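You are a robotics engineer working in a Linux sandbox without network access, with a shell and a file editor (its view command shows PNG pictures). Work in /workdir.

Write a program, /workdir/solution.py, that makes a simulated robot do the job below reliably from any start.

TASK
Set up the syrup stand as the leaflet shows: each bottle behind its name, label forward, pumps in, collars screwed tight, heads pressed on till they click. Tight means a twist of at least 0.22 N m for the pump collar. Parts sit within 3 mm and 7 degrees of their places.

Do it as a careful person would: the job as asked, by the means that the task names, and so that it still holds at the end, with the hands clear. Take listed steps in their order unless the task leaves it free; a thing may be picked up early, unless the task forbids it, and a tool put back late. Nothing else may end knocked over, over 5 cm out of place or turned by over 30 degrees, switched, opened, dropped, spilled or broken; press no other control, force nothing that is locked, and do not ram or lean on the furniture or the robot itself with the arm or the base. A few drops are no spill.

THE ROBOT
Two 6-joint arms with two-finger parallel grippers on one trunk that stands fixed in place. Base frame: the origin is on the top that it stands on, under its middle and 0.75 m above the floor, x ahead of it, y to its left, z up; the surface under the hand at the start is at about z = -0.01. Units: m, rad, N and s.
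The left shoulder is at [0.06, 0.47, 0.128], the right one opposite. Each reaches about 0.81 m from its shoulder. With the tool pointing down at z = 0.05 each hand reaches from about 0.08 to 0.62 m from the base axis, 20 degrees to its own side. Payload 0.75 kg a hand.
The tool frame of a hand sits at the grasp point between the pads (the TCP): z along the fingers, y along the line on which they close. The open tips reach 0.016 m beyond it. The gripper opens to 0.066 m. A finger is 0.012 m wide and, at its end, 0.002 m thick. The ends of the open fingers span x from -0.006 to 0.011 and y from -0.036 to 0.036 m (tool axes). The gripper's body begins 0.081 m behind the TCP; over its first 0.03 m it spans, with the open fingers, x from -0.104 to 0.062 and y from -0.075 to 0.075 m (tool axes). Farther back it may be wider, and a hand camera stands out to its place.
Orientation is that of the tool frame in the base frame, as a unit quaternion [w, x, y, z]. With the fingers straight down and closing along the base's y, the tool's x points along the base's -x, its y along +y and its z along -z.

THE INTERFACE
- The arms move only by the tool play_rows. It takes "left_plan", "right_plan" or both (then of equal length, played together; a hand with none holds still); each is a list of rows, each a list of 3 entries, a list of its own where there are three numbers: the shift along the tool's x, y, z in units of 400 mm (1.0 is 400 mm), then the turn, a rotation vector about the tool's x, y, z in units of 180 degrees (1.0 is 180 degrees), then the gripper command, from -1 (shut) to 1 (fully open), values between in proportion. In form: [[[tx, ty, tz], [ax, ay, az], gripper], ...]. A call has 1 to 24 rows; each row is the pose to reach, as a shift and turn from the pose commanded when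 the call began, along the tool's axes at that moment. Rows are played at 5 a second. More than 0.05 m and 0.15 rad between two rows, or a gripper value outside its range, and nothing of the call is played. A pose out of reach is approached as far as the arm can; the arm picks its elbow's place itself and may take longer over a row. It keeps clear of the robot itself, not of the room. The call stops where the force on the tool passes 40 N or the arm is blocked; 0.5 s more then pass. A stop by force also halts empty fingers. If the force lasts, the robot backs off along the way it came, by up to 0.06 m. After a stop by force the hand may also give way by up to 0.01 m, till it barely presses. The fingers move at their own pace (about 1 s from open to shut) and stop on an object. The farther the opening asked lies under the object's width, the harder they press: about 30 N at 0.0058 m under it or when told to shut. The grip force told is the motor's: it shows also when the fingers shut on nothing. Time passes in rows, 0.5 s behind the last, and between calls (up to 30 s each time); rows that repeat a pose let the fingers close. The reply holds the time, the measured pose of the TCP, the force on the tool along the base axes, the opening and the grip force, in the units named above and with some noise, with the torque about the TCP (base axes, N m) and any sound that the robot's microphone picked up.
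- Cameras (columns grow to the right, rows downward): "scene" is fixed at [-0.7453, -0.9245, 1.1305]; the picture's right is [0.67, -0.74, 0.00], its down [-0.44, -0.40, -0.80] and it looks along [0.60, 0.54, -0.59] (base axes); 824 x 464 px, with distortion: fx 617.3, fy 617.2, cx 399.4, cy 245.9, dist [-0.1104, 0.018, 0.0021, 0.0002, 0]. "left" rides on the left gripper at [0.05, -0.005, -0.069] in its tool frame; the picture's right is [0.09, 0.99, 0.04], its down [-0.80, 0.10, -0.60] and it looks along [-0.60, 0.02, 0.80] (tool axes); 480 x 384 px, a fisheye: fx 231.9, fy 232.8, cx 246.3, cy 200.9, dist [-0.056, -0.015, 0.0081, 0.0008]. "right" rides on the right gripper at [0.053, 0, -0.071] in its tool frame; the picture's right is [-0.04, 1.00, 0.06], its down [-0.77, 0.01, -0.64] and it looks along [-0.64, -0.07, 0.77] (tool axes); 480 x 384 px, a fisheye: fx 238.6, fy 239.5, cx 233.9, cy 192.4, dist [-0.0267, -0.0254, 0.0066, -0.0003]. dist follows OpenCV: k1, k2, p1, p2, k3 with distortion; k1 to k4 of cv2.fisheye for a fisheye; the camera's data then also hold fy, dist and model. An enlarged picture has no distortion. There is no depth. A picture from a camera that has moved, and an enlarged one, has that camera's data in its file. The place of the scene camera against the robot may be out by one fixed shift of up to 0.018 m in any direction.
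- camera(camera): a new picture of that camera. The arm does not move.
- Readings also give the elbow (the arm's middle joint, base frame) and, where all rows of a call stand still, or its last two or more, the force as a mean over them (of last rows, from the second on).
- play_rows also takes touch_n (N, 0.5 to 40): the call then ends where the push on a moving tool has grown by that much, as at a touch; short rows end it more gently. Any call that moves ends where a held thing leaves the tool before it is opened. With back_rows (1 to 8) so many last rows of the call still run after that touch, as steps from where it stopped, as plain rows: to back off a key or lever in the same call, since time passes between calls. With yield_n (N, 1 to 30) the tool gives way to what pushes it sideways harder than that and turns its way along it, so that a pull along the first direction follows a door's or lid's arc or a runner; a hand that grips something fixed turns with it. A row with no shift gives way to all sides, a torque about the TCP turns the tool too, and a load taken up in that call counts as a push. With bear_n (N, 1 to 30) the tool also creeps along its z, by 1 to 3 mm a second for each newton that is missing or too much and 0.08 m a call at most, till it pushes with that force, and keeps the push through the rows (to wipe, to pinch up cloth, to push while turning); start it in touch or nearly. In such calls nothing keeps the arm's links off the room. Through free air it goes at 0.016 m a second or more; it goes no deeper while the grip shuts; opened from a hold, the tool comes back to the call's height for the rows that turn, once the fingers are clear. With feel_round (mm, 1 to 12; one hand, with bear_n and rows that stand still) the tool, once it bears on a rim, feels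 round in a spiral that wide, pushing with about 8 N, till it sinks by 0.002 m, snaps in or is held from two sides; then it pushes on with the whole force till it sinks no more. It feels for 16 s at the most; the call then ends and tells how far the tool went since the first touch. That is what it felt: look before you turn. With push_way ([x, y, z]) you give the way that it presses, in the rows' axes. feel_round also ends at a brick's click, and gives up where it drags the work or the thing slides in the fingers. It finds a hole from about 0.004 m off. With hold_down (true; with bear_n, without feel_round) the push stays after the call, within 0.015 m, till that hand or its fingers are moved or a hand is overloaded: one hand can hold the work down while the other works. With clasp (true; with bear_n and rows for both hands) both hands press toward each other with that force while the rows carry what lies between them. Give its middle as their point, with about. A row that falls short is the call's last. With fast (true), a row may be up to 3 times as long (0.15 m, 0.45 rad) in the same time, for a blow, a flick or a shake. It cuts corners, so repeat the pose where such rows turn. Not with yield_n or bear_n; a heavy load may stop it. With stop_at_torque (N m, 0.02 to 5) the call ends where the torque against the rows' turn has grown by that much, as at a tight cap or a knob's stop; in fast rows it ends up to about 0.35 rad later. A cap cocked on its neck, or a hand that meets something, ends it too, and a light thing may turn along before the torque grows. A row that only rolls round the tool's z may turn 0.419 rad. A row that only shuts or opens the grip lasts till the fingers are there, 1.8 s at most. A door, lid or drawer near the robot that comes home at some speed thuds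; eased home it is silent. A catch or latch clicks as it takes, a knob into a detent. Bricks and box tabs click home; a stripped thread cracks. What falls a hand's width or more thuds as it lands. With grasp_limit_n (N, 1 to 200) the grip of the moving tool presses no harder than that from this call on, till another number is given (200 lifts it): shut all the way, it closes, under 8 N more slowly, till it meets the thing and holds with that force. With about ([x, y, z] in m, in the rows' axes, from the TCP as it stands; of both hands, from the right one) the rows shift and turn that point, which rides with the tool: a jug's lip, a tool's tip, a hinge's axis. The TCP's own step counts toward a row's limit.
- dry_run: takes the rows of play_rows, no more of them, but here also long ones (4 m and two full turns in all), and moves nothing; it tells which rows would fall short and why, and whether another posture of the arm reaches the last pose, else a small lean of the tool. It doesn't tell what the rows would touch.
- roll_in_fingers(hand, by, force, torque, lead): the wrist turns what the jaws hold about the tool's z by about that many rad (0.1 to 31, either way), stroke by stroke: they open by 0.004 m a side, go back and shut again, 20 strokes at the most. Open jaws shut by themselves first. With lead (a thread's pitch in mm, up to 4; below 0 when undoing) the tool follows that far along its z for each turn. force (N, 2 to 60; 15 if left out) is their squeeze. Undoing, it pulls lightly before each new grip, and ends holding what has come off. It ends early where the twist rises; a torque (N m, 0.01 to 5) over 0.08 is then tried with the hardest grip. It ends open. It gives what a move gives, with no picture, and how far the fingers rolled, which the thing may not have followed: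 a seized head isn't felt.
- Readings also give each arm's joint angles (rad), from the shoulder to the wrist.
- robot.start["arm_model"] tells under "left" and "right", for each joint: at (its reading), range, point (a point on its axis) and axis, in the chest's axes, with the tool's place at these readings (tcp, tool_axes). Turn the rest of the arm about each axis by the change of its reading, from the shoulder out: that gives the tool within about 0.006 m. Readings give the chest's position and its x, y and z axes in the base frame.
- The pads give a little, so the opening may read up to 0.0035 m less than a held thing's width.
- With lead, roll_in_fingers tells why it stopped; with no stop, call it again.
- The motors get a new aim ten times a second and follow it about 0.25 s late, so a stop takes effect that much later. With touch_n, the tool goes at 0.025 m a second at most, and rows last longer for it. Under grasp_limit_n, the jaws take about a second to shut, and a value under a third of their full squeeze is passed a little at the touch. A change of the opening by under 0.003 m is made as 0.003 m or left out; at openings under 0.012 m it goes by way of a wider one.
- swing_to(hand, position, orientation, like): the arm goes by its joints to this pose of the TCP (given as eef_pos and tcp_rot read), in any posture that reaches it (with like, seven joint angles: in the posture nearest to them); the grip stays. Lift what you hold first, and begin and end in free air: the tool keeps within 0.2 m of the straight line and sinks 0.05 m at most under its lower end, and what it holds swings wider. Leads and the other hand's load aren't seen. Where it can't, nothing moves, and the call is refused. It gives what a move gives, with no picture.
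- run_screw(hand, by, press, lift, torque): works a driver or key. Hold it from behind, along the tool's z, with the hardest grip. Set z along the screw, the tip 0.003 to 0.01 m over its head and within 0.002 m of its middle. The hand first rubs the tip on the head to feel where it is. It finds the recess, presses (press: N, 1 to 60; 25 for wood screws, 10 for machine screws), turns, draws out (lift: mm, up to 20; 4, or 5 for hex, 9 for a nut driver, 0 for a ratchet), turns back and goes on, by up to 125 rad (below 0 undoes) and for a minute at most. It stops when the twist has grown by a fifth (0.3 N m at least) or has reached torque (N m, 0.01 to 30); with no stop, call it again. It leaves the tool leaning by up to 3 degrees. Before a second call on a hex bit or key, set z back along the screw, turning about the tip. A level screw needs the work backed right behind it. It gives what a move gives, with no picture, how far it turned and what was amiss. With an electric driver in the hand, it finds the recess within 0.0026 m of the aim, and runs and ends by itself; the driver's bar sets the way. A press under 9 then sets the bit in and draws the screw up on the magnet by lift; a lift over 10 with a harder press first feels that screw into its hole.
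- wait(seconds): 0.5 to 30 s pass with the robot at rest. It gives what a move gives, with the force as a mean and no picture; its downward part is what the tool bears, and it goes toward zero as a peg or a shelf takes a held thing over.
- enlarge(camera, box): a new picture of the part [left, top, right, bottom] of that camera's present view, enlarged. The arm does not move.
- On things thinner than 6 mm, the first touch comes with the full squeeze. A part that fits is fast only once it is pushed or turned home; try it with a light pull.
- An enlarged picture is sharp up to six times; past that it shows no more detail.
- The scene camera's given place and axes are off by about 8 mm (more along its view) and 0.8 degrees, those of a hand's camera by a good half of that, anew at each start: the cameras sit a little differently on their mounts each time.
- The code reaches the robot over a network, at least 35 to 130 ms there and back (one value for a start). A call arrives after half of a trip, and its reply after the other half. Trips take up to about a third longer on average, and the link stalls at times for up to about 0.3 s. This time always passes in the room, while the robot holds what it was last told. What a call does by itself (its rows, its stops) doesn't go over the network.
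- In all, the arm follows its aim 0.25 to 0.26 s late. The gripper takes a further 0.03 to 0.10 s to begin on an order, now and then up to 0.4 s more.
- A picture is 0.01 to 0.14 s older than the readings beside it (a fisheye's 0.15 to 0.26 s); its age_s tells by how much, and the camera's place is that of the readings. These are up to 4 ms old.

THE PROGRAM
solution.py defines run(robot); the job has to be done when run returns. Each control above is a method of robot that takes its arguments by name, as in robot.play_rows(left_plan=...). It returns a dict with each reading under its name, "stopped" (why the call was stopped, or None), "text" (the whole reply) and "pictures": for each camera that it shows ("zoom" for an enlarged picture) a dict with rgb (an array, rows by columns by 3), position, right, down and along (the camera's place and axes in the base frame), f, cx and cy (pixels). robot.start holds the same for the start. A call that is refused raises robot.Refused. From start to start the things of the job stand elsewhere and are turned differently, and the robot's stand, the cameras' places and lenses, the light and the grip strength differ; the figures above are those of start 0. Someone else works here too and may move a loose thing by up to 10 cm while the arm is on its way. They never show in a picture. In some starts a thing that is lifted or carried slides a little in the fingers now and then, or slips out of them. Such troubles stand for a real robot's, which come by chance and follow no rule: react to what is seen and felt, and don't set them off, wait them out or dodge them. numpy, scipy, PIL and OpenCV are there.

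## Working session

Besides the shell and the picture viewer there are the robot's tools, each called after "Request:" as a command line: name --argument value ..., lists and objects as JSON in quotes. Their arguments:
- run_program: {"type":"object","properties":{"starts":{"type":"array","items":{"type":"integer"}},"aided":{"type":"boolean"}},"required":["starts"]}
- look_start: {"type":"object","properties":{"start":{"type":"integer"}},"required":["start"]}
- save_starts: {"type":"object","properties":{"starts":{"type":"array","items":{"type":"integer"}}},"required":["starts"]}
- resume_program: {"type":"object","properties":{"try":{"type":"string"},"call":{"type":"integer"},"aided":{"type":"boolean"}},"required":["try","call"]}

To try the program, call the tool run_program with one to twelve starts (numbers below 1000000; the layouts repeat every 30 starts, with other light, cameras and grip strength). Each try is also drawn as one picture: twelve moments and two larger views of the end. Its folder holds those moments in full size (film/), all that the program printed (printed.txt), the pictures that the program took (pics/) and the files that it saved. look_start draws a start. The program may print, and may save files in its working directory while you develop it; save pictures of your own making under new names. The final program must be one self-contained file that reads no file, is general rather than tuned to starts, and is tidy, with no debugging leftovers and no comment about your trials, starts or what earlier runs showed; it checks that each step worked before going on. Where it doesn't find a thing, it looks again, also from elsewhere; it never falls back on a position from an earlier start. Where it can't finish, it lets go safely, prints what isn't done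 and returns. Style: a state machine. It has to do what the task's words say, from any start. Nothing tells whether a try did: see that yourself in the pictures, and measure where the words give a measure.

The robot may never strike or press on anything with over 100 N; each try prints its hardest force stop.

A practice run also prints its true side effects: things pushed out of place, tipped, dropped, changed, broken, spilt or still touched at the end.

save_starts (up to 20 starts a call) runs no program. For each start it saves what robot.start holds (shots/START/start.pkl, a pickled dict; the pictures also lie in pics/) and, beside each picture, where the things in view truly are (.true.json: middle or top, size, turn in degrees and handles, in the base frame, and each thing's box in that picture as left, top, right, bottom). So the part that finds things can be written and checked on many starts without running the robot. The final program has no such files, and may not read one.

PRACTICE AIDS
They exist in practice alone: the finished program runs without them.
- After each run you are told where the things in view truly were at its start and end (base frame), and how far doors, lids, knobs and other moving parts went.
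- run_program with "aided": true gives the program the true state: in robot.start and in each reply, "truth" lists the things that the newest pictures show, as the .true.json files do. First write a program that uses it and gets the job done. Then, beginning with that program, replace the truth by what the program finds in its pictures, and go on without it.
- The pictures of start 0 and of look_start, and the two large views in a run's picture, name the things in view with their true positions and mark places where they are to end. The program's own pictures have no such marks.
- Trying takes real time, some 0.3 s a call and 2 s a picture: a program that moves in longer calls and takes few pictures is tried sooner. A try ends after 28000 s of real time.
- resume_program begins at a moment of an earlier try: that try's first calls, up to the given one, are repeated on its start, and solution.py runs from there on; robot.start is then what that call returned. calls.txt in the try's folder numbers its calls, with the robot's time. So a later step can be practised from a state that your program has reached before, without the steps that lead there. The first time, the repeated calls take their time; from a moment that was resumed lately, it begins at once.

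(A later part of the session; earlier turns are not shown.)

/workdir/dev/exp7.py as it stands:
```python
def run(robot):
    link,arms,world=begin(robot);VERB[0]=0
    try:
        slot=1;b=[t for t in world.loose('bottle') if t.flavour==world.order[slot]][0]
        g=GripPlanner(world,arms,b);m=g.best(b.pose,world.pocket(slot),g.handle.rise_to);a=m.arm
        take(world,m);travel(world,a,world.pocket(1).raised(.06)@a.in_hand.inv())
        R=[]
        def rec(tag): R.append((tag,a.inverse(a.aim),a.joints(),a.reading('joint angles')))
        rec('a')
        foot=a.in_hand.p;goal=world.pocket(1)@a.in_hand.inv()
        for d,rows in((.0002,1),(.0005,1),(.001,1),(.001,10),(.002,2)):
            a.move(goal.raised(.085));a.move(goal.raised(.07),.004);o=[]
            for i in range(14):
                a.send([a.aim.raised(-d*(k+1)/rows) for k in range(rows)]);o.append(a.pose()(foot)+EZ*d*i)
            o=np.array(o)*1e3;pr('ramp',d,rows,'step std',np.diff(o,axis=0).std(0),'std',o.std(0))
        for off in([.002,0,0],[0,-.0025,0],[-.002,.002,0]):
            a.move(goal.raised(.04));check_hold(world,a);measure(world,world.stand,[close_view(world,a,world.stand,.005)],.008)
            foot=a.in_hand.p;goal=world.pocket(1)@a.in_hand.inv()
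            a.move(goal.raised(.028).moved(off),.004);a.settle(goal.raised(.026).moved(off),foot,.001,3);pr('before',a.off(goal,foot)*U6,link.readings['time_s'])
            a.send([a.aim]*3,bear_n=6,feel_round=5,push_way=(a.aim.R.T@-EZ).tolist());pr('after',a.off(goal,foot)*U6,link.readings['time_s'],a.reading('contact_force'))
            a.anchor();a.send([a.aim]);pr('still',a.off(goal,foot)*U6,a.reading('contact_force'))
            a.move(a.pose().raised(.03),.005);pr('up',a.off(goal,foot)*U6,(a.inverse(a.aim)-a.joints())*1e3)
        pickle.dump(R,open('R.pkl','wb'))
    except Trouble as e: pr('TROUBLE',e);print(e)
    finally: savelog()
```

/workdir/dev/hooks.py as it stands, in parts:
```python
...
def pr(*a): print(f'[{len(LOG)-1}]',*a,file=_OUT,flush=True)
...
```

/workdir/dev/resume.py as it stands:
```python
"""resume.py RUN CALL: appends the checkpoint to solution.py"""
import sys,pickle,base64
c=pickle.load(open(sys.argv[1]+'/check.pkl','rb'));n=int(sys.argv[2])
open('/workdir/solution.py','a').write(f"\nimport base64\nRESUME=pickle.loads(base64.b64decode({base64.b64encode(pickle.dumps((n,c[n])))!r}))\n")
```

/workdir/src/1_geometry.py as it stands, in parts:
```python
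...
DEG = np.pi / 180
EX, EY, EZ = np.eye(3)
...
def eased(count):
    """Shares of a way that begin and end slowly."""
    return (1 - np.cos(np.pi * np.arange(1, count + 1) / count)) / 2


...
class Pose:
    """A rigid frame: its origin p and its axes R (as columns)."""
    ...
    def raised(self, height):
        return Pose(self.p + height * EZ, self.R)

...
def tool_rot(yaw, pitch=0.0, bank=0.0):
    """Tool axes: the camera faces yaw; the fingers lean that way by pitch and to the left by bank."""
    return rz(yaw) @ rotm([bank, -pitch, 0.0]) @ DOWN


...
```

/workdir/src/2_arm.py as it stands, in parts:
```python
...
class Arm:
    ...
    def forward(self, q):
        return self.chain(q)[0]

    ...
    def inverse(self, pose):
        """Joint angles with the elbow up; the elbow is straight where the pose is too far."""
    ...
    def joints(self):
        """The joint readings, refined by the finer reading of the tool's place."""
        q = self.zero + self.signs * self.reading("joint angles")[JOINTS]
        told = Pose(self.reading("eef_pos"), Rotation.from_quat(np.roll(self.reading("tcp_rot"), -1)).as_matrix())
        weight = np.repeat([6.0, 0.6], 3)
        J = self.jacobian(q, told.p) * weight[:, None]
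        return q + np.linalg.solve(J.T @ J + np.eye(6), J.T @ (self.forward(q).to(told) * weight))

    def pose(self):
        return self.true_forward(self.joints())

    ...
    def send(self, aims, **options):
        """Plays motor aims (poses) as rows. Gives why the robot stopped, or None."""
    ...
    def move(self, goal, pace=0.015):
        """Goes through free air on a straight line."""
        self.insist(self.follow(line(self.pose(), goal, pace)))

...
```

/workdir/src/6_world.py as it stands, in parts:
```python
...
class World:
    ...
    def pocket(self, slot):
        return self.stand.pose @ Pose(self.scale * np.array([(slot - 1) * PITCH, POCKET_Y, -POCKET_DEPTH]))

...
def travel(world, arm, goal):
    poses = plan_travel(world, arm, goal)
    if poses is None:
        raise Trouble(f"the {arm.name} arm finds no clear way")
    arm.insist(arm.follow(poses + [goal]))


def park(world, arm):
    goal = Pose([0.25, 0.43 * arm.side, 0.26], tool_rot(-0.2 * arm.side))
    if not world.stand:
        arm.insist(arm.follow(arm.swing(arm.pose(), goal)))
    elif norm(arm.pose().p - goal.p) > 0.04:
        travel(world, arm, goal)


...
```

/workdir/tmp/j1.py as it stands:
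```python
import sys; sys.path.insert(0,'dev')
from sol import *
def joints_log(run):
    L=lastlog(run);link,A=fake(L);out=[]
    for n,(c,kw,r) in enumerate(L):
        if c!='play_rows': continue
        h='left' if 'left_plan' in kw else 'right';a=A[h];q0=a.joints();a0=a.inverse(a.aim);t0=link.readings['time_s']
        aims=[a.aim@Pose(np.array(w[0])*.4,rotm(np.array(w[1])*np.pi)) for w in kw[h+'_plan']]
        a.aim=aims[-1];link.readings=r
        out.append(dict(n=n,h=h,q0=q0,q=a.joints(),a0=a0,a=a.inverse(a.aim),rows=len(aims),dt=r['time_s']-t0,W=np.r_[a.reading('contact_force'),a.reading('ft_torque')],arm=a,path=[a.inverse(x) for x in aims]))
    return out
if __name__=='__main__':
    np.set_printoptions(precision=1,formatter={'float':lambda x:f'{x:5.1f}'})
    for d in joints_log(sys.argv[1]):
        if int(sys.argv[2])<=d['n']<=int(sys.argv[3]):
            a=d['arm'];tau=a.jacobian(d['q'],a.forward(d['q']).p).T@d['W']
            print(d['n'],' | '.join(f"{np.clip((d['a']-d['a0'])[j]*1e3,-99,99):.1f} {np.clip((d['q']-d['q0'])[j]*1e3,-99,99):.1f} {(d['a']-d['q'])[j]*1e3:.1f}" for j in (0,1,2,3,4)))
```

```bash
cd /workdir
python3 - <<'EOF'
s=open('dev/exp7.py').read()
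a=s.index("        foot=a.in_hand.p");b=s.index("        pickle.dump(R")
s=s[:a]+'''        home=a.pose().raised(.03);rng=np.random.default_rng(0)
        for load in (1,0):
            if not load:
                park(world,a);a=arms[1];home=Pose(world.pocket(1).p+.14*EZ,tool_rot(.6,10*DEG));travel(world,a,home)
            def go(j,ds):
                q=a.inverse(a.aim);a.send([a.forward(q+np.eye(6)[j]*d*1e-3) for d in ds])
            a.move(home)
            m=[]
            for s in(1,-1):
                q=a.inverse(a.aim);a.send([a.forward(q+s*.03*e*np.array([1,0,1,1,1,1])*np.array([1,1,-1,1,1,1])) for e in eased(5)]);m.append(a.inverse(a.aim)-a.joints())
            mid=np.mean(m,0);pr('bands',np.array(m)*1e3)
            def centre():
                q=a.joints()+mid;q[1]=a.inverse(a.aim)[1];a.send([a.forward(q)]*2);rec('x')
            for j in (0,2,3,4):
                centre()
                for s in(-1,1):
                    go(j,s*20*eased(4));rec('x')
                    for d in(1,1,1,1,1,1,2,2,2,3,3,5,5): go(j,[s*d]);rec(('step',load,j,s))
                for i in range(8):
                    d=rng.uniform(-2,2);go(j,[-15,-30,-30,*(-30+(30+d)*eased(4))]);rec(('back',load,j))
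            a.move(home.raised(.03));a.move(home.raised(.01),.004);centre()
            for ds in([2],)*6+(4*eased(3),)*6: go(1,ds);rec(('step',load,1,1))
'''+s[b:]
open('dev/exp7.py','w').write(s)
EOF
./mk dev/hooks.py dev/exp7.py; python3 dev/resume.py runs/013_start0 174
cat > tmp/j4.py <<'EOF'
import sys,pickle,numpy as np
np.set_printoptions(precision=1,suppress=True,linewidth=200)
R=pickle.load(open(sys.argv[1]+'/R.pkl','rb'))
for t in dict.fromkeys(r[0] for r in R):
    if len(t)<2: continue
    I=[i for i,r in enumerate(R) if r[0]==t];j=t[2]
    dq=np.array([R[i][2]-R[i-1][2] for i in I])*1e3;l=np.array([R[i][1]-R[i][2] for i in I])*1e3
    print(*t,*(('dq',dq[:,j]) if t[0]=='step' else ()),'lead',l[:,j],'others',np.sqrt((dq**2).mean(0)))
EOF
```

```text
1612 solution.py
```

Request:
resume_program --try "013_start0" --call 174

```text
start 0: the program ran to its end; ended at 681 s after 349 calls; force stops 0; side effects: sy bottle1 is still touched; picture: runs/017_start0/film.png
truly, at the start (base frame, m): vanilla syrup bottle middle [0.169, 0.133, 0.046], turned -138.0 degrees; syrup pump middle [0.334, -0.319, 0.071], turned -47.0 degrees; cherry syrup bottle middle [0.423, 0.297, 0.046], turned 12.0 degrees; syrup pump middle [0.376, -0.348, 0.071], turned 18.0 degrees; mint syrup bottle middle [0.455, 0.148, 0.046], turned -90.0 degrees; syrup pump middle [0.417, -0.377, 0.071], turned -29.0 degrees; pump collar middle [0.313, 0.175, -0.002], turned -119.0 degrees; pump head middle [0.271, -0.2, 0.0], turned 152.0 degrees; pump collar middle [0.248, 0.109, -0.002], turned -18.0 degrees; pump head middle [0.188, -0.111, 0.0], turned -100.0 degrees; pump collar middle [0.236, 0.015, -0.002], turned -126.0 degrees; pump head middle [0.152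, -0.163, 0.0], turned -98.0 degrees; pump holder middle [0.376, -0.348, 0.046], turned -35.0 degrees; syrup stand middle [0.357, -0.042, 0.005], turned -102.0 degrees; syrup stand leaflet middle [0.562, -0.066, 0.123], turned -100.0 degrees; wooden hopper lid middle [0.377, 0.405, 0.0], turned -111.0 degrees
truly, at the end (base frame, m): vanilla syrup bottle middle [0.169, 0.133, 0.046], turned -138.0 degrees; syrup pump middle [0.334, -0.319, 0.071], turned -47.0 degrees; cherry syrup bottle middle [0.24, 0.431, 0.26], turned -12.0 degrees; syrup pump middle [0.376, -0.348, 0.071], turned 18.0 degrees; mint syrup bottle middle [0.349, -0.118, 0.056], turned -103.0 degrees; syrup pump middle [0.417, -0.377, 0.071], turned -29.0 degrees; pump collar middle [0.313, 0.175, -0.002], turned -119.0 degrees; pump head middle [0.271, -0.2, 0.0], turned 152.0 degrees; pump collar middle [0.248, 0.109, -0.002], turned -18.0 degrees; pump head middle [0.188, -0.111, 0.0], turned -100.0 degrees; pump collar middle [0.236, 0.015, -0.002], turned -126.0 degrees; pump head middle [0.152, -0.163, 0.0], turned -98.0 degrees; syrup stand middle [0.357, -0.042, 0.005], turned -102.0 degrees; syrup stand leaflet middle [0.562, -0.066, 0.123], turned -100.0 degrees; copper grounds spout middle [0.296, 0.534, 0.009], turned -136.0 degrees; timer knob middle [0.34, 0.481, -0.001], turned -116.0 degrees
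```

```bash
cd /workdir && grep -A1 bands runs/017_start0/out.txt | ./sq; python3 tmp/j4.py runs/017_start0 | ./sq 260
```

```text
[17] bands [[2.12 -7.81 -9.27 -3.29 -15.91 6.9]
 [-2.22 -6.11 -1.54 -10.02 -14.89 4.48]]
[186] bands [[.87 -5.08 -7.53 2.96 -15.62 -.22]
 [-3.03 -5.06 1.59 -2.25 -12.78 -4.19]]
step 1 0 -1 dq [. -.9 -.8 -.5 -.1 -2.2 -1.9 -2. -2.9 -1.6 -3.9 -6.9 -5.5] lead [-3.3 -3.4 -3.6 -4.1 -5. -3.8 -3.9 -3.9 -3. -4.4 -3.5 -1.7 -1.2] others [3. 1.2 3.4 .3 3.9 1.]
step 1 0 1 dq [.1 1.8 . 2.5 . .6 3.2 .7 2.3 3.3 3.6 5.5 6.5] lead [2.1 1.3 2.3 .8 1.8 2.2 1. 2.3 1.9 1.7 1.1 .6 -.9] others [3.1 .3 3. .3 2.3 1.8]
back 1 0 lead [1. .1 -1. -1. .3 .9 -1.1 -.] others [1.3 .6 8.4 .3 6.5 1.8]
step 1 2 -1 dq [.1 . -.1 -3.4 .2 -.6 . -5.2 .1 -4.6 .8 -7.9 1.1] lead [-8.6 -9.6 -10.5 -8.1 -9.3 -9.7 -11.7 -8.5 -10.6 -9. -12.8 -9.9 -16.] others [.1 .2 3.1 .3 1.7 .4]
step 1 2 1 dq [.1 -6.6 . 1.2 . -.1 12.1 . . 2.7 -.7 4.6 4.5] lead [-16.2 -8.6 -7.6 -7.8 -6.8 -5.6 -15.7 -13.7 -11.7 -11.4 -7.8 -7.4 -6.9] others [.2 .3 4.3 .3 4.3 .2]
back 1 2 lead [-5.6 -8.3 -14.6 -4.8 -3.2 -6.6 -1.2 -7.4] others [.3 .2 5.7 .5 4.4 3.1]
step 1 3 -1 dq [. . . -7.2 -. -.1 . . -7.2 -. -.1 -5.4 -6.8] lead [-10.9 -11.9 -12.9 -6.6 -7.6 -8.5 -10.5 -12.6 -7.3 -10.3 -13.2 -12.8 -11.] others [.1 .2 1.2 3.7 .9 .4]
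step 1 3 1 dq [.2 -.3 -.1 5.3 . -. . 6.6 . 4.9 .5 5.4 5.3] lead [-.9 .4 1.5 -2.8 -1.8 -.8 1.2 -3.4 -1.5 -3.4 -.8 -1.3 -1.6] others [.4 .4 2.5 3.4 2. 1.]
back 1 3 lead [-1.6 -.1 -2.9 -3. -.8 2.2 -1.2 -1.2] others [.3 .6 6.8 2.8 6.5 3.2]
step 1 4 -1 dq [.2 . . . .1 . .1 -5.6 . 1.1 2.9 -21.2 1.4] lead [-14.4 -15.4 -16.4 -17.4 -18.5 -19.5 -21.6 -18. -20. -24. -29.9 -13.7 -20.1] others [.1 1.1 4.5 .4 6.2 .8]
step 1 4 1 dq [-2.1 -1.1 19.2 . . . . .2 -3.4 . 11.8 .2 3.6] lead [-4.1 -2. -20.2 -19.2 -18.2 -17.2 -15.2 -13.4 -8. -5. -13.8 -9. -7.6] others [.3 .3 5.9 .6 6.4 1.4]
back 1 4 lead [-8.6 -10.1 -13.9 -11.7 -17.8 -7.8 -14. -10.5] others [.4 .4 3. 2.4 5.4 2.5]
step 1 1 1 dq [.5 .1 -.2 -.5 .1 -.1 .5 . .3 -.5 .2 4.2] lead [-40.6 -38.7 -36.4 -34. -32.1 -30. -26.5 -22.6 -18.9 -14.3 -10.5 -10.7] others [.3 1.3 3.8 .3 4.6 1.]
step 0 0 -1 dq [-.4 -. -3.6 . -2.1 -. -1.2 -.2 -3. -3.3 -2.1 -5.7 -10.] lead [-4. -5. -2.4 -3.4 -2.3 -3.3 -4.1 -5.9 -4.9 -4.6 -5.5 -4.7 .2] others [3.7 .3 .7 1.3 2.9 1.6]
step 0 0 1 dq [.6 . 1.7 1.9 . 1.4 3.3 1.9 4.9 -.1 .6 8.6 1.1] lead [1.8 2.8 2.1 1.2 2.2 1.8 .5 .6 -2.3 .8 3.3 -.3 3.6] others [3.1 .2 .2 1.4 .7 2.5]
back 0 0 lead [4.5 -1.1 1.2 5.5 4.1 .1 4.2 -.1] others [4.1 .8 2.2 1.8 3. 1.7]
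step 0 2 -1 dq [-2.2 -7.6 -.4 .5 . . -.7 -.1 .5 -8.1 -.4 -3.4 -14.9] lead [-4.8 1.8 1.2 -.4 -1.4 -2.4 -3.7 -5.6 -8.1 -3. -5.6 -7.2 2.7] others [.2 .3 5.3 .4 4.8 .1]
step 0 2 1 dq [5.1 . . -.9 .2 . 3. 2.7 9.1 1.5 .2 -.6 7.4] lead [.3 1.3 2.3 4.2 5. 6. 5. 4.3 -2.7 -1.3 1.5 7.1 4.7] others [.1 .6 3.8 .5 3.2 .1]
back 0 2 lead [-2.1 -.7 1.9 7. -1.1 1.7 7.6 6.6] others [.4 .3 5. .7 2.9 .4]
step 0 3 -1 dq [-11.8 -.4 . . . . . . . -9.2 -. .2 -12.1] lead [1.4 .8 -.2 -1.2 -2.2 -3.2 -5.2 -7.2 -9.2 -3. -6. -11.2 -4.1] others [.1 .2 .1 5.3 .5 2.1]
step 0 3 1 dq [. . . 9.1 3.2 . . . . . 10.6 . 10.5] lead [4.7 5.7 6.7 -1.4 -3.7 -2.7 -.7 1.3 3.3 6.3 -1.3 3.7 -1.7] others [.2 .1 .2 4.9 .3 .5]
back 0 3 lead [2.2 .1 6.3 5.5 -2.3 1.6 2.4 1.1] others [.5 .2 .3 4.9 2.5 3.7]
step 0 4 -1 dq [-.1 . . . . 1.1 -1.3 . . -14. . -1.6 -7.5] lead [-12.6 -13.6 -14.6 -15.6 -16.6 -18.8 -19.5 -21.5 -23.5 -12.5 -15.5 -18.9 -16.4] others [.2 .1 .7 .1 4.4 .2]
step 0 4 1 dq [. . . . . . 1.6 2.7 5.4 . 8.5 . 2.6] lead [-10.1 -9.1 -8.1 -7.1 -6.1 -5.1 -4.7 -5.4 -8.8 -5.8 -11.3 -6.3 -3.9] others [.3 .2 1.8 1.4 3. .8]
back 0 4 lead [-5.3 -5.8 -13.5 -7.1 -12.7 -5.7 -2.8 -6.5] others [.2 .1 1.1 1.6 5.5 2.7]
step 0 1 1 dq [. .1 .2 -.3 -.2 .1 .1 -.1 . -.2 -. 1.9] lead [-32.6 -30.7 -28.9 -26.6 -24.4 -22.5 -18.6 -14.5 -10.5 -6.3 -2.3 -.2] others [.1 .6 1. .5 4.1 .]
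```

```bash
cd /workdir && wc -l src/*.py dev/*.py && cat mk && cat src/1_geometry.py src/2_arm.py
```

```text
   117 src/1_geometry.py
   267 src/2_arm.py
   238 src/3_vision.py
   228 src/4_shapes.py
    63 src/5_spotting.py
   304 src/6_world.py
   125 src/7_finding.py
   161 src/8_handling.py
    32 dev/exp1.py
    29 dev/exp2.py
    87 dev/exp3.py
    89 dev/exp4.py
    16 dev/exp5.py
    21 dev/exp6.py
    35 dev/exp7.py
    28 dev/exp_base.py
    74 dev/hooks.py
    70 dev/kin.py
    25 dev/layouts.py
    16 dev/mock.py
    51 dev/off.py
    32 dev/refine.py
     4 dev/resume.py
    33 dev/sol.py
    98 dev/study1.py
    40 dev/study2.py
    25 dev/study3.py
    15 dev/study4.py
    24 dev/study5.py
  2347 total
#!/bin/bash
# ./mk [dev files...]
cd /workdir; cat src/[0-9]*.py "$@" > solution.py; python3 -m py_compile solution.py && wc -l solution.py
import collections
import itertools

import cv2
import numpy as np
from scipy.ndimage import gaussian_filter1d
from scipy.optimize import least_squares
from scipy.spatial.transform import Rotation

# ------------------------------------------------------------------ geometry

MM = 0.001
DEG = np.pi / 180
EX, EY, EZ = np.eye(3)
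DOWN = np.diag([-1.0, 1.0, -1.0])
norm = np.linalg.norm


class Trouble(Exception):
    """A step did not go as it should."""


def unit(v):
    return v / (norm(v, axis=-1, keepdims=True) + 1e-12)


def wrap(angle):
    return (angle + np.pi) % (2 * np.pi) - np.pi


def heading(v):
    return np.arctan2(v[1], v[0])


def level(angle):
    """The level unit vector of a heading."""
    return np.array([np.cos(angle), np.sin(angle), 0.0])


def eased(count):
    """Shares of a way that begin and end slowly."""
    return (1 - np.cos(np.pi * np.arange(1, count + 1) / count)) / 2


def corners(middle, size):
    return np.add(middle, np.array(list(itertools.product((-0.5, 0.5), repeat=3))) * size)


def rotm(vector):
    return cv2.Rodrigues(np.asarray(vector, float))[0]


def rotv(matrix):
    return Rotation.from_matrix(matrix).as_rotvec()


def rz(angle):
    return rotm(EZ * angle)


class Pose:
    """A rigid frame: its origin p and its axes R (as columns)."""

    def __init__(self, p=(0, 0, 0), R=None):
        self.p = np.array(p, float)
        self.R = np.eye(3) if R is None else R

    def __matmul__(self, other):
        return Pose(self.p + self.R @ other.p, self.R @ other.R)

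    def __call__(self, points):
        return np.asarray(points, float) @ self.R.T + self.p

    def inv(self):
        return Pose(-self.R.T @ self.p, self.R.T)

    def moved(self, shift, turn=(0, 0, 0)):
        """Shifted along, and turned in place about, the outer axes."""
        return Pose(self.p + shift, rotm(turn) @ self.R)

    def raised(self, height):
        return Pose(self.p + height * EZ, self.R)

    def to(self, other):
        """The shift and turn (six numbers) that lead to the other pose."""
        return np.r_[other.p - self.p, rotv(other.R @ self.R.T)]

    def upright(self):
        return Pose(self.p, rz(self.yaw))

    @property
    def yaw(self):
        return np.arctan2(self.R[1, 0] - self.R[0, 1], self.R[0, 0] + self.R[1, 1])

    @property
    def tilt(self):
        return np.arccos(np.clip(self.R[2, 2], -1, 1))


def line(start, end, pace):
    """Poses that ease along a straight line, about pace apart."""
    way = start.to(end)
    count = int(max(norm(way[:3]) / pace, norm(way[3:]) / 0.09)) + 2
    return [start.moved(share * way[:3], share * way[3:]) for share in eased(count)]


def tool_rot(yaw, pitch=0.0, bank=0.0):
    """Tool axes: the camera faces yaw; the fingers lean that way by pitch and to the left by bank."""
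    return rz(yaw) @ rotm([bank, -pitch, 0.0]) @ DOWN


def tool_angles(R):
    yaw = Pose(R=R @ DOWN).yaw
    lean = rotv(rz(-yaw) @ R @ DOWN)
    return np.array([yaw, -lean[1], lean[0]])


# ---------------------------------------------------------------------- arms

JOINTS = [0, 1, 3, 4, 5, 6]
JOINT_AXES = [EZ, EY, EY, EX, EY, EX]
FLANGE = np.array([[0.0, 0, 1], [0, 1, 0], [-1, 0, 0]])
FULL_GAP = 0.066
# By how much a joint's aim has to lead it before it moves down or up; learnt further while moving.
FRICTION_BAND = np.array([[-2, -20, -3, -2, -18, -2], [2, 0, 13, 2, -11, 5]]) * 1e-3
# What is calibrated of an arm: joint offsets, shift and turn of the camera, sag of four joints, lean of the base.
ARM_ERROR_SPREAD = np.r_[np.array([2, 1, 1, 4, 4, 4]) * DEG, [5 * MM] * 3, [0.45 * DEG] * 3, [0.3 * DEG] * 6]


class Link:
    """The connection to the robot, with its latest readings."""

    def __init__(self, robot):
        self.robot = robot
        self.readings = robot.start

    def call(self, control, **arguments):
        try:
            reply = getattr(self.robot, control)(**arguments)
        except self.robot.Refused as refusal:
            raise Trouble(f"{control} was refused: {refusal}") from None
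        if "time_s" in reply:
            self.readings = reply
        return reply


def camera_pose(picture):
    axes = np.array([picture["right"], picture["down"], picture["along"]]).T
    return Pose(picture["position"], Rotation.from_matrix(axes).as_matrix())


class Arm:
    """One arm. Poses given to and by it are true poses: the calibrated errors are taken off here."""

    def __init__(self, link, name):
        self.link, self.name = link, name
        start = link.robot.start
        model, chest = start["arm_model"][name], np.array(start["chest position"])
        points = np.array(model["point"]) + chest
        tool = Pose(model["tcp"] + chest, Rotation.from_matrix(np.array(model["tool_axes"]).T).as_matrix())
        self.shoulder = points[1]
        self.side = np.sign(self.shoulder[1])
        self.lengths = [0, norm(points[3] - points[1]), norm(points[5] - points[3]), 0, 0, norm(tool.p - points[5])]
        q = self.inverse(tool)
        self.signs = np.sign((self.chain(q)[2] * np.array(model["axis"])[JOINTS]).sum(1))
        self.zero = q - self.signs * np.array(model["at"])[JOINTS]
        self.limits = np.sort(self.zero + self.signs * np.array(model["range"])[JOINTS].T, axis=0)
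        self.told_mount = tool.inv() @ camera_pose(start["pictures"][name])
        self.errors = np.zeros(len(ARM_ERROR_SPREAD))
        self.band = FRICTION_BAND.copy()
        self.aim = self.forward(q + self.band.mean(0))
        self.opening = FULL_GAP
        self.held, self.in_hand = None, None

    # kinematics

    def chain(self, q):
        """The tool's pose, and a point and the axis of each joint."""
        p, R, points, axes = self.shoulder, np.eye(3), [], []
        for angle, axis, length in zip(q, JOINT_AXES, self.lengths):
            points.append(p)
            axes.append(R @ axis)
            R = R @ rotm(axis * angle)
            p = p + length * R[:, 0]
        return Pose(p, R @ FLANGE), np.array(points), np.array(axes)

    def forward(self, q):
        return self.chain(q)[0]

    def wrist(self, pose):
        return pose.p - self.lengths[5] * pose.R[:, 2] - self.shoulder

    def drawn_in(self, pose):
        """The pose, brought toward the shoulder if it is too far."""
        wrist = self.wrist(pose)
        reach = np.sqrt(max((0.977 * sum(self.lengths[1:3])) ** 2 - wrist[2] ** 2, 0))
        return pose.moved(min(0, reach - norm(wrist[:2])) * level(heading(wrist)))

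    def inverse(self, pose):
        """Joint angles with the elbow up; the elbow is straight where the pose is too far."""
        upper, fore = self.lengths[1:3]
        wrist = self.wrist(pose)
        elbow = np.arccos(np.clip((wrist @ wrist - upper**2 - fore**2) / (2 * upper * fore), -1, 1))
        waist = heading(wrist)
        lift = -np.arctan2(wrist[2], norm(wrist[:2])) - np.arctan2(fore * np.sin(elbow), upper + fore * np.cos(elbow))
        W = (rz(waist) @ rotm(EY * (lift + elbow))).T @ pose.R @ FLANGE.T
        return np.array([waist, lift, elbow, np.arctan2(W[1, 0], -W[2, 0]),
                         np.arccos(np.clip(W[0, 0], -1, 1)), np.arctan2(W[0, 1], W[0, 2])])

    def jacobian(self, q, point):
        _, points, axes = self.chain(q)
        return np.vstack([np.cross(axes, point - points).T, axes.T])

    def ease(self, pose):
        """How far (rad) the pose is from a joint's limit, a straight elbow or a straight wrist."""
        q = self.inverse(pose)
        read = q - self.errors[:6]
        return min((read - self.limits[0]).min() - 0.06, (self.limits[1] - read).min() - 0.06,
                   q[2] - 0.42, q[4] - 0.4, 1.4 - abs(q[3]))

    def true_forward(self, q, errors=None):
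        """Where the tool truly is at these readings."""
        errors = self.errors if errors is None else errors
        upper, fore = np.cos(np.cumsum(q[1:3]))
        hand = np.cos(q[4]) * fore - np.sin(q[4]) * np.cos(q[3]) * np.sin(q[1] + q[2])
        loads = [0.7 * upper + 0.45 * fore + 0.1 * hand, fore + 0.2 * hand, np.sin(q[4]) * np.sin(q[3]) * fore, hand]
        tool = self.forward(q + errors[:6] + np.r_[0, errors[12:16] * loads, 0])
        lean = rotm(np.r_[errors[16:], 0])
        return Pose(self.shoulder - lean @ self.shoulder, lean) @ tool

    def readings_for(self, pose):
        q = self.inverse(pose)
        guess = q - self.errors[:6]
        return guess + wrap(q - self.inverse(self.true_forward(guess)))

    def mount(self, errors=None):
        """The camera's true pose in the tool frame."""
        errors = self.errors if errors is None else errors
        return self.told_mount.moved(errors[6:9], errors[9:12])

    def camera_joints(self, told):
        """The joint readings that go with the told pose of the camera."""
        return self.inverse(told @ self.told_mount.inv())

    # readings

    def reading(self, what):
        return np.array(self.link.readings[f"{self.name}_{what}"], float)

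    def joints(self):
        """The joint readings, refined by the finer reading of the tool's place."""
        q = self.zero + self.signs * self.reading("joint angles")[JOINTS]
        told = Pose(self.reading("eef_pos"), Rotation.from_quat(np.roll(self.reading("tcp_rot"), -1)).as_matrix())
        weight = np.repeat([6.0, 0.6], 3)
        J = self.jacobian(q, told.p) * weight[:, None]
        return q + np.linalg.solve(J.T @ J + np.eye(6), J.T @ (self.forward(q).to(told) * weight))

    def pose(self):
        return self.true_forward(self.joints())

    def gap(self):
        return float(self.reading("finger_gap"))

    # motion

    def send(self, aims, **options):
        """Plays motor aims (poses) as rows. Gives why the robot stopped, or None."""
        poses = []
        for aim in aims:
            last = poses[-1] if poses else self.aim
            step = last.to(aim)
            count = int(max(norm(step[:3]) / 0.048, norm(step[3:]) / 0.145)) + 1
            poses += [last.moved(*np.split(step * (i + 1) / count, 2)) for i in range(count)]
        grip = float(np.clip(2 * self.opening / FULL_GAP - 1, -1, 1))
        for first in range(0, len(poses), 24):
            steps = [self.aim.inv() @ pose for pose in poses[first:first + 24]]
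            rows = [[(step.p / 0.4).tolist(), (rotv(step.R) / np.pi).tolist(), grip] for step in steps]
            reply = self.link.call("play_rows", **{f"{self.name}_plan": rows}, **options)
            self.aim = self.aim @ steps[-1]
            self.aim.R = Rotation.from_matrix(self.aim.R).as_matrix()
            if reply["stopped"] or "out of reach" in reply["text"]:
                self.anchor()
                return reply["stopped"] or "out of reach"
        return None

    def anchor(self):
        """Takes the aim to be where the arm is, after the robot has changed it by itself."""
        self.band = FRICTION_BAND.copy()
        self.aim = self.forward(self.joints() + self.band.mean(0))

    def drive(self, path, free=True, **options):
        """Leads the joints along a path of readings, with the aim ahead by their friction."""
        last = self.joints()
        middle, half = self.band.mean(0), np.maximum(np.diff(self.band, axis=0)[0] / 2, 1e-4)
        push = np.clip((self.inverse(self.aim) - last - middle) / half, -1, 1)
        aims = []
        for q in path:
            push = np.clip(push + (q - last) / 0.0012, -1, 1)
            aims.append(self.forward(q + middle + half * push))
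            last = q
        stopped = self.send(aims, **options)
        if free and not stopped:
            self.learn_friction(push)
        return stopped

    def learn_friction(self, push):
        lead = self.inverse(self.aim) - self.joints()
        low = np.where(push <= -1, lead, np.minimum(self.band[0], lead))
        high = np.where(push >= 1, lead, np.maximum(self.band[1], lead))
        usual = FRICTION_BAND[1] - FRICTION_BAND[0]
        width = np.clip(high - low, 0.3 * usual, 1.8 * usual)
        self.band = np.where(push > 0, [high - width, high], [low, low + width])

    def follow(self, poses, **options):
        return self.drive([self.readings_for(pose) for pose in poses], **options)

    def sweep(self, start, end):
        """Poses on a way round the shoulder on which the tool keeps its lean."""
        ends = []
        for pose in (start, end):
            q, (yaw, pitch, bank) = self.inverse(pose), tool_angles(pose.R)
            wrist = self.wrist(pose)
            ends.append(np.array([q[0], norm(wrist[:2]), wrist[2], q[0] - q[5] + wrap(yaw - q[0] + q[5]), pitch, bank]))
        poses = []
        for share in eased(int(max(norm(end.p - start.p) / 0.022, norm((ends[1] - ends[0])[3:]) / 0.1)) + 2):
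            waist, out, up, *angles = ends[0] + share * (ends[1] - ends[0])
            R = tool_rot(*angles)
            poses.append(Pose(self.shoulder + out * level(waist) + up * EZ + self.lengths[5] * R[:, 2], R))
        return poses

    def swing(self, start, end):
        """Poses on the way that the joints go most simply."""
        first, last = self.inverse(start), self.inverse(end)
        count = int(max(norm(end.p - start.p) / 0.032, abs(last - first).max() / 0.1)) + 2
        return [self.forward(first + share * (last - first)) for share in eased(count)]

    def move(self, goal, pace=0.015):
        """Goes through free air on a straight line."""
        self.insist(self.follow(line(self.pose(), goal, pace)))

    def insist(self, stopped):
        if stopped:
            raise Trouble(f"the {self.name} arm was stopped: {stopped}")

    def off(self, goal, point):
        """The shift of a point of the tool, and the turn, that lead to the goal."""
        pose = self.pose()
        return np.r_[goal(point) - pose(point), pose.to(goal)[3:]]

    def nudge(self, goal, point):
        """A small move that brings a point of the tool to its place at the goal, above all sideways."""
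        weight = 1 / np.array([0.2 * MM, 0.2 * MM, 0.6 * MM, 0.3 * DEG, 0.3 * DEG, 0.3 * DEG])
        effort = 1 / np.array([0.02, 0.01, 0.015, 0.02, 0.02, 0.03])
        q = self.joints()
        J = self.jacobian(q + self.errors[:6], self.pose()(point)) * weight[:, None]
        step = np.linalg.solve(J.T @ J + np.diag(effort**2), J.T @ (self.off(goal, point) * weight))
        self.insist(self.drive([q + share * step for share in (0.5, 0.85, 1.0)]))

    def settle(self, goal, point, within=0.4 * MM, tries=8):
        for _ in range(tries):
            error = self.off(goal, point)
            if norm(error[:2]) < within and abs(error[2]) < within + 0.8 * MM and norm(error[3:]) < 0.7 * DEG:
                return
            self.nudge(goal, point)

    def lower(self, goal, point, step=2 * MM, push=5 * MM):
        """Goes down in steps to the goal, or till it is borne against an aim that lies push deeper. Gives the height left."""
        height, lag, band = -self.off(goal, point)[2], 0, self.band
        while height > 0.5 * MM and lag < push:
            before, down = height, min(step, height + 0.5 * MM)
            self.nudge(goal.raised(before - down), point)
            height = -self.off(goal, point)[2]
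            lag += down - (before - height)
            if before - height > 0.6 * down:
                lag, band = 0, self.band
        self.band = band
        return height

    def grip(self, opening, **options):
        """Moves the fingers to an opening (m); 0 shuts them with all their force."""
        self.opening = opening
        return self.send([self.aim] * 3, **options)
```

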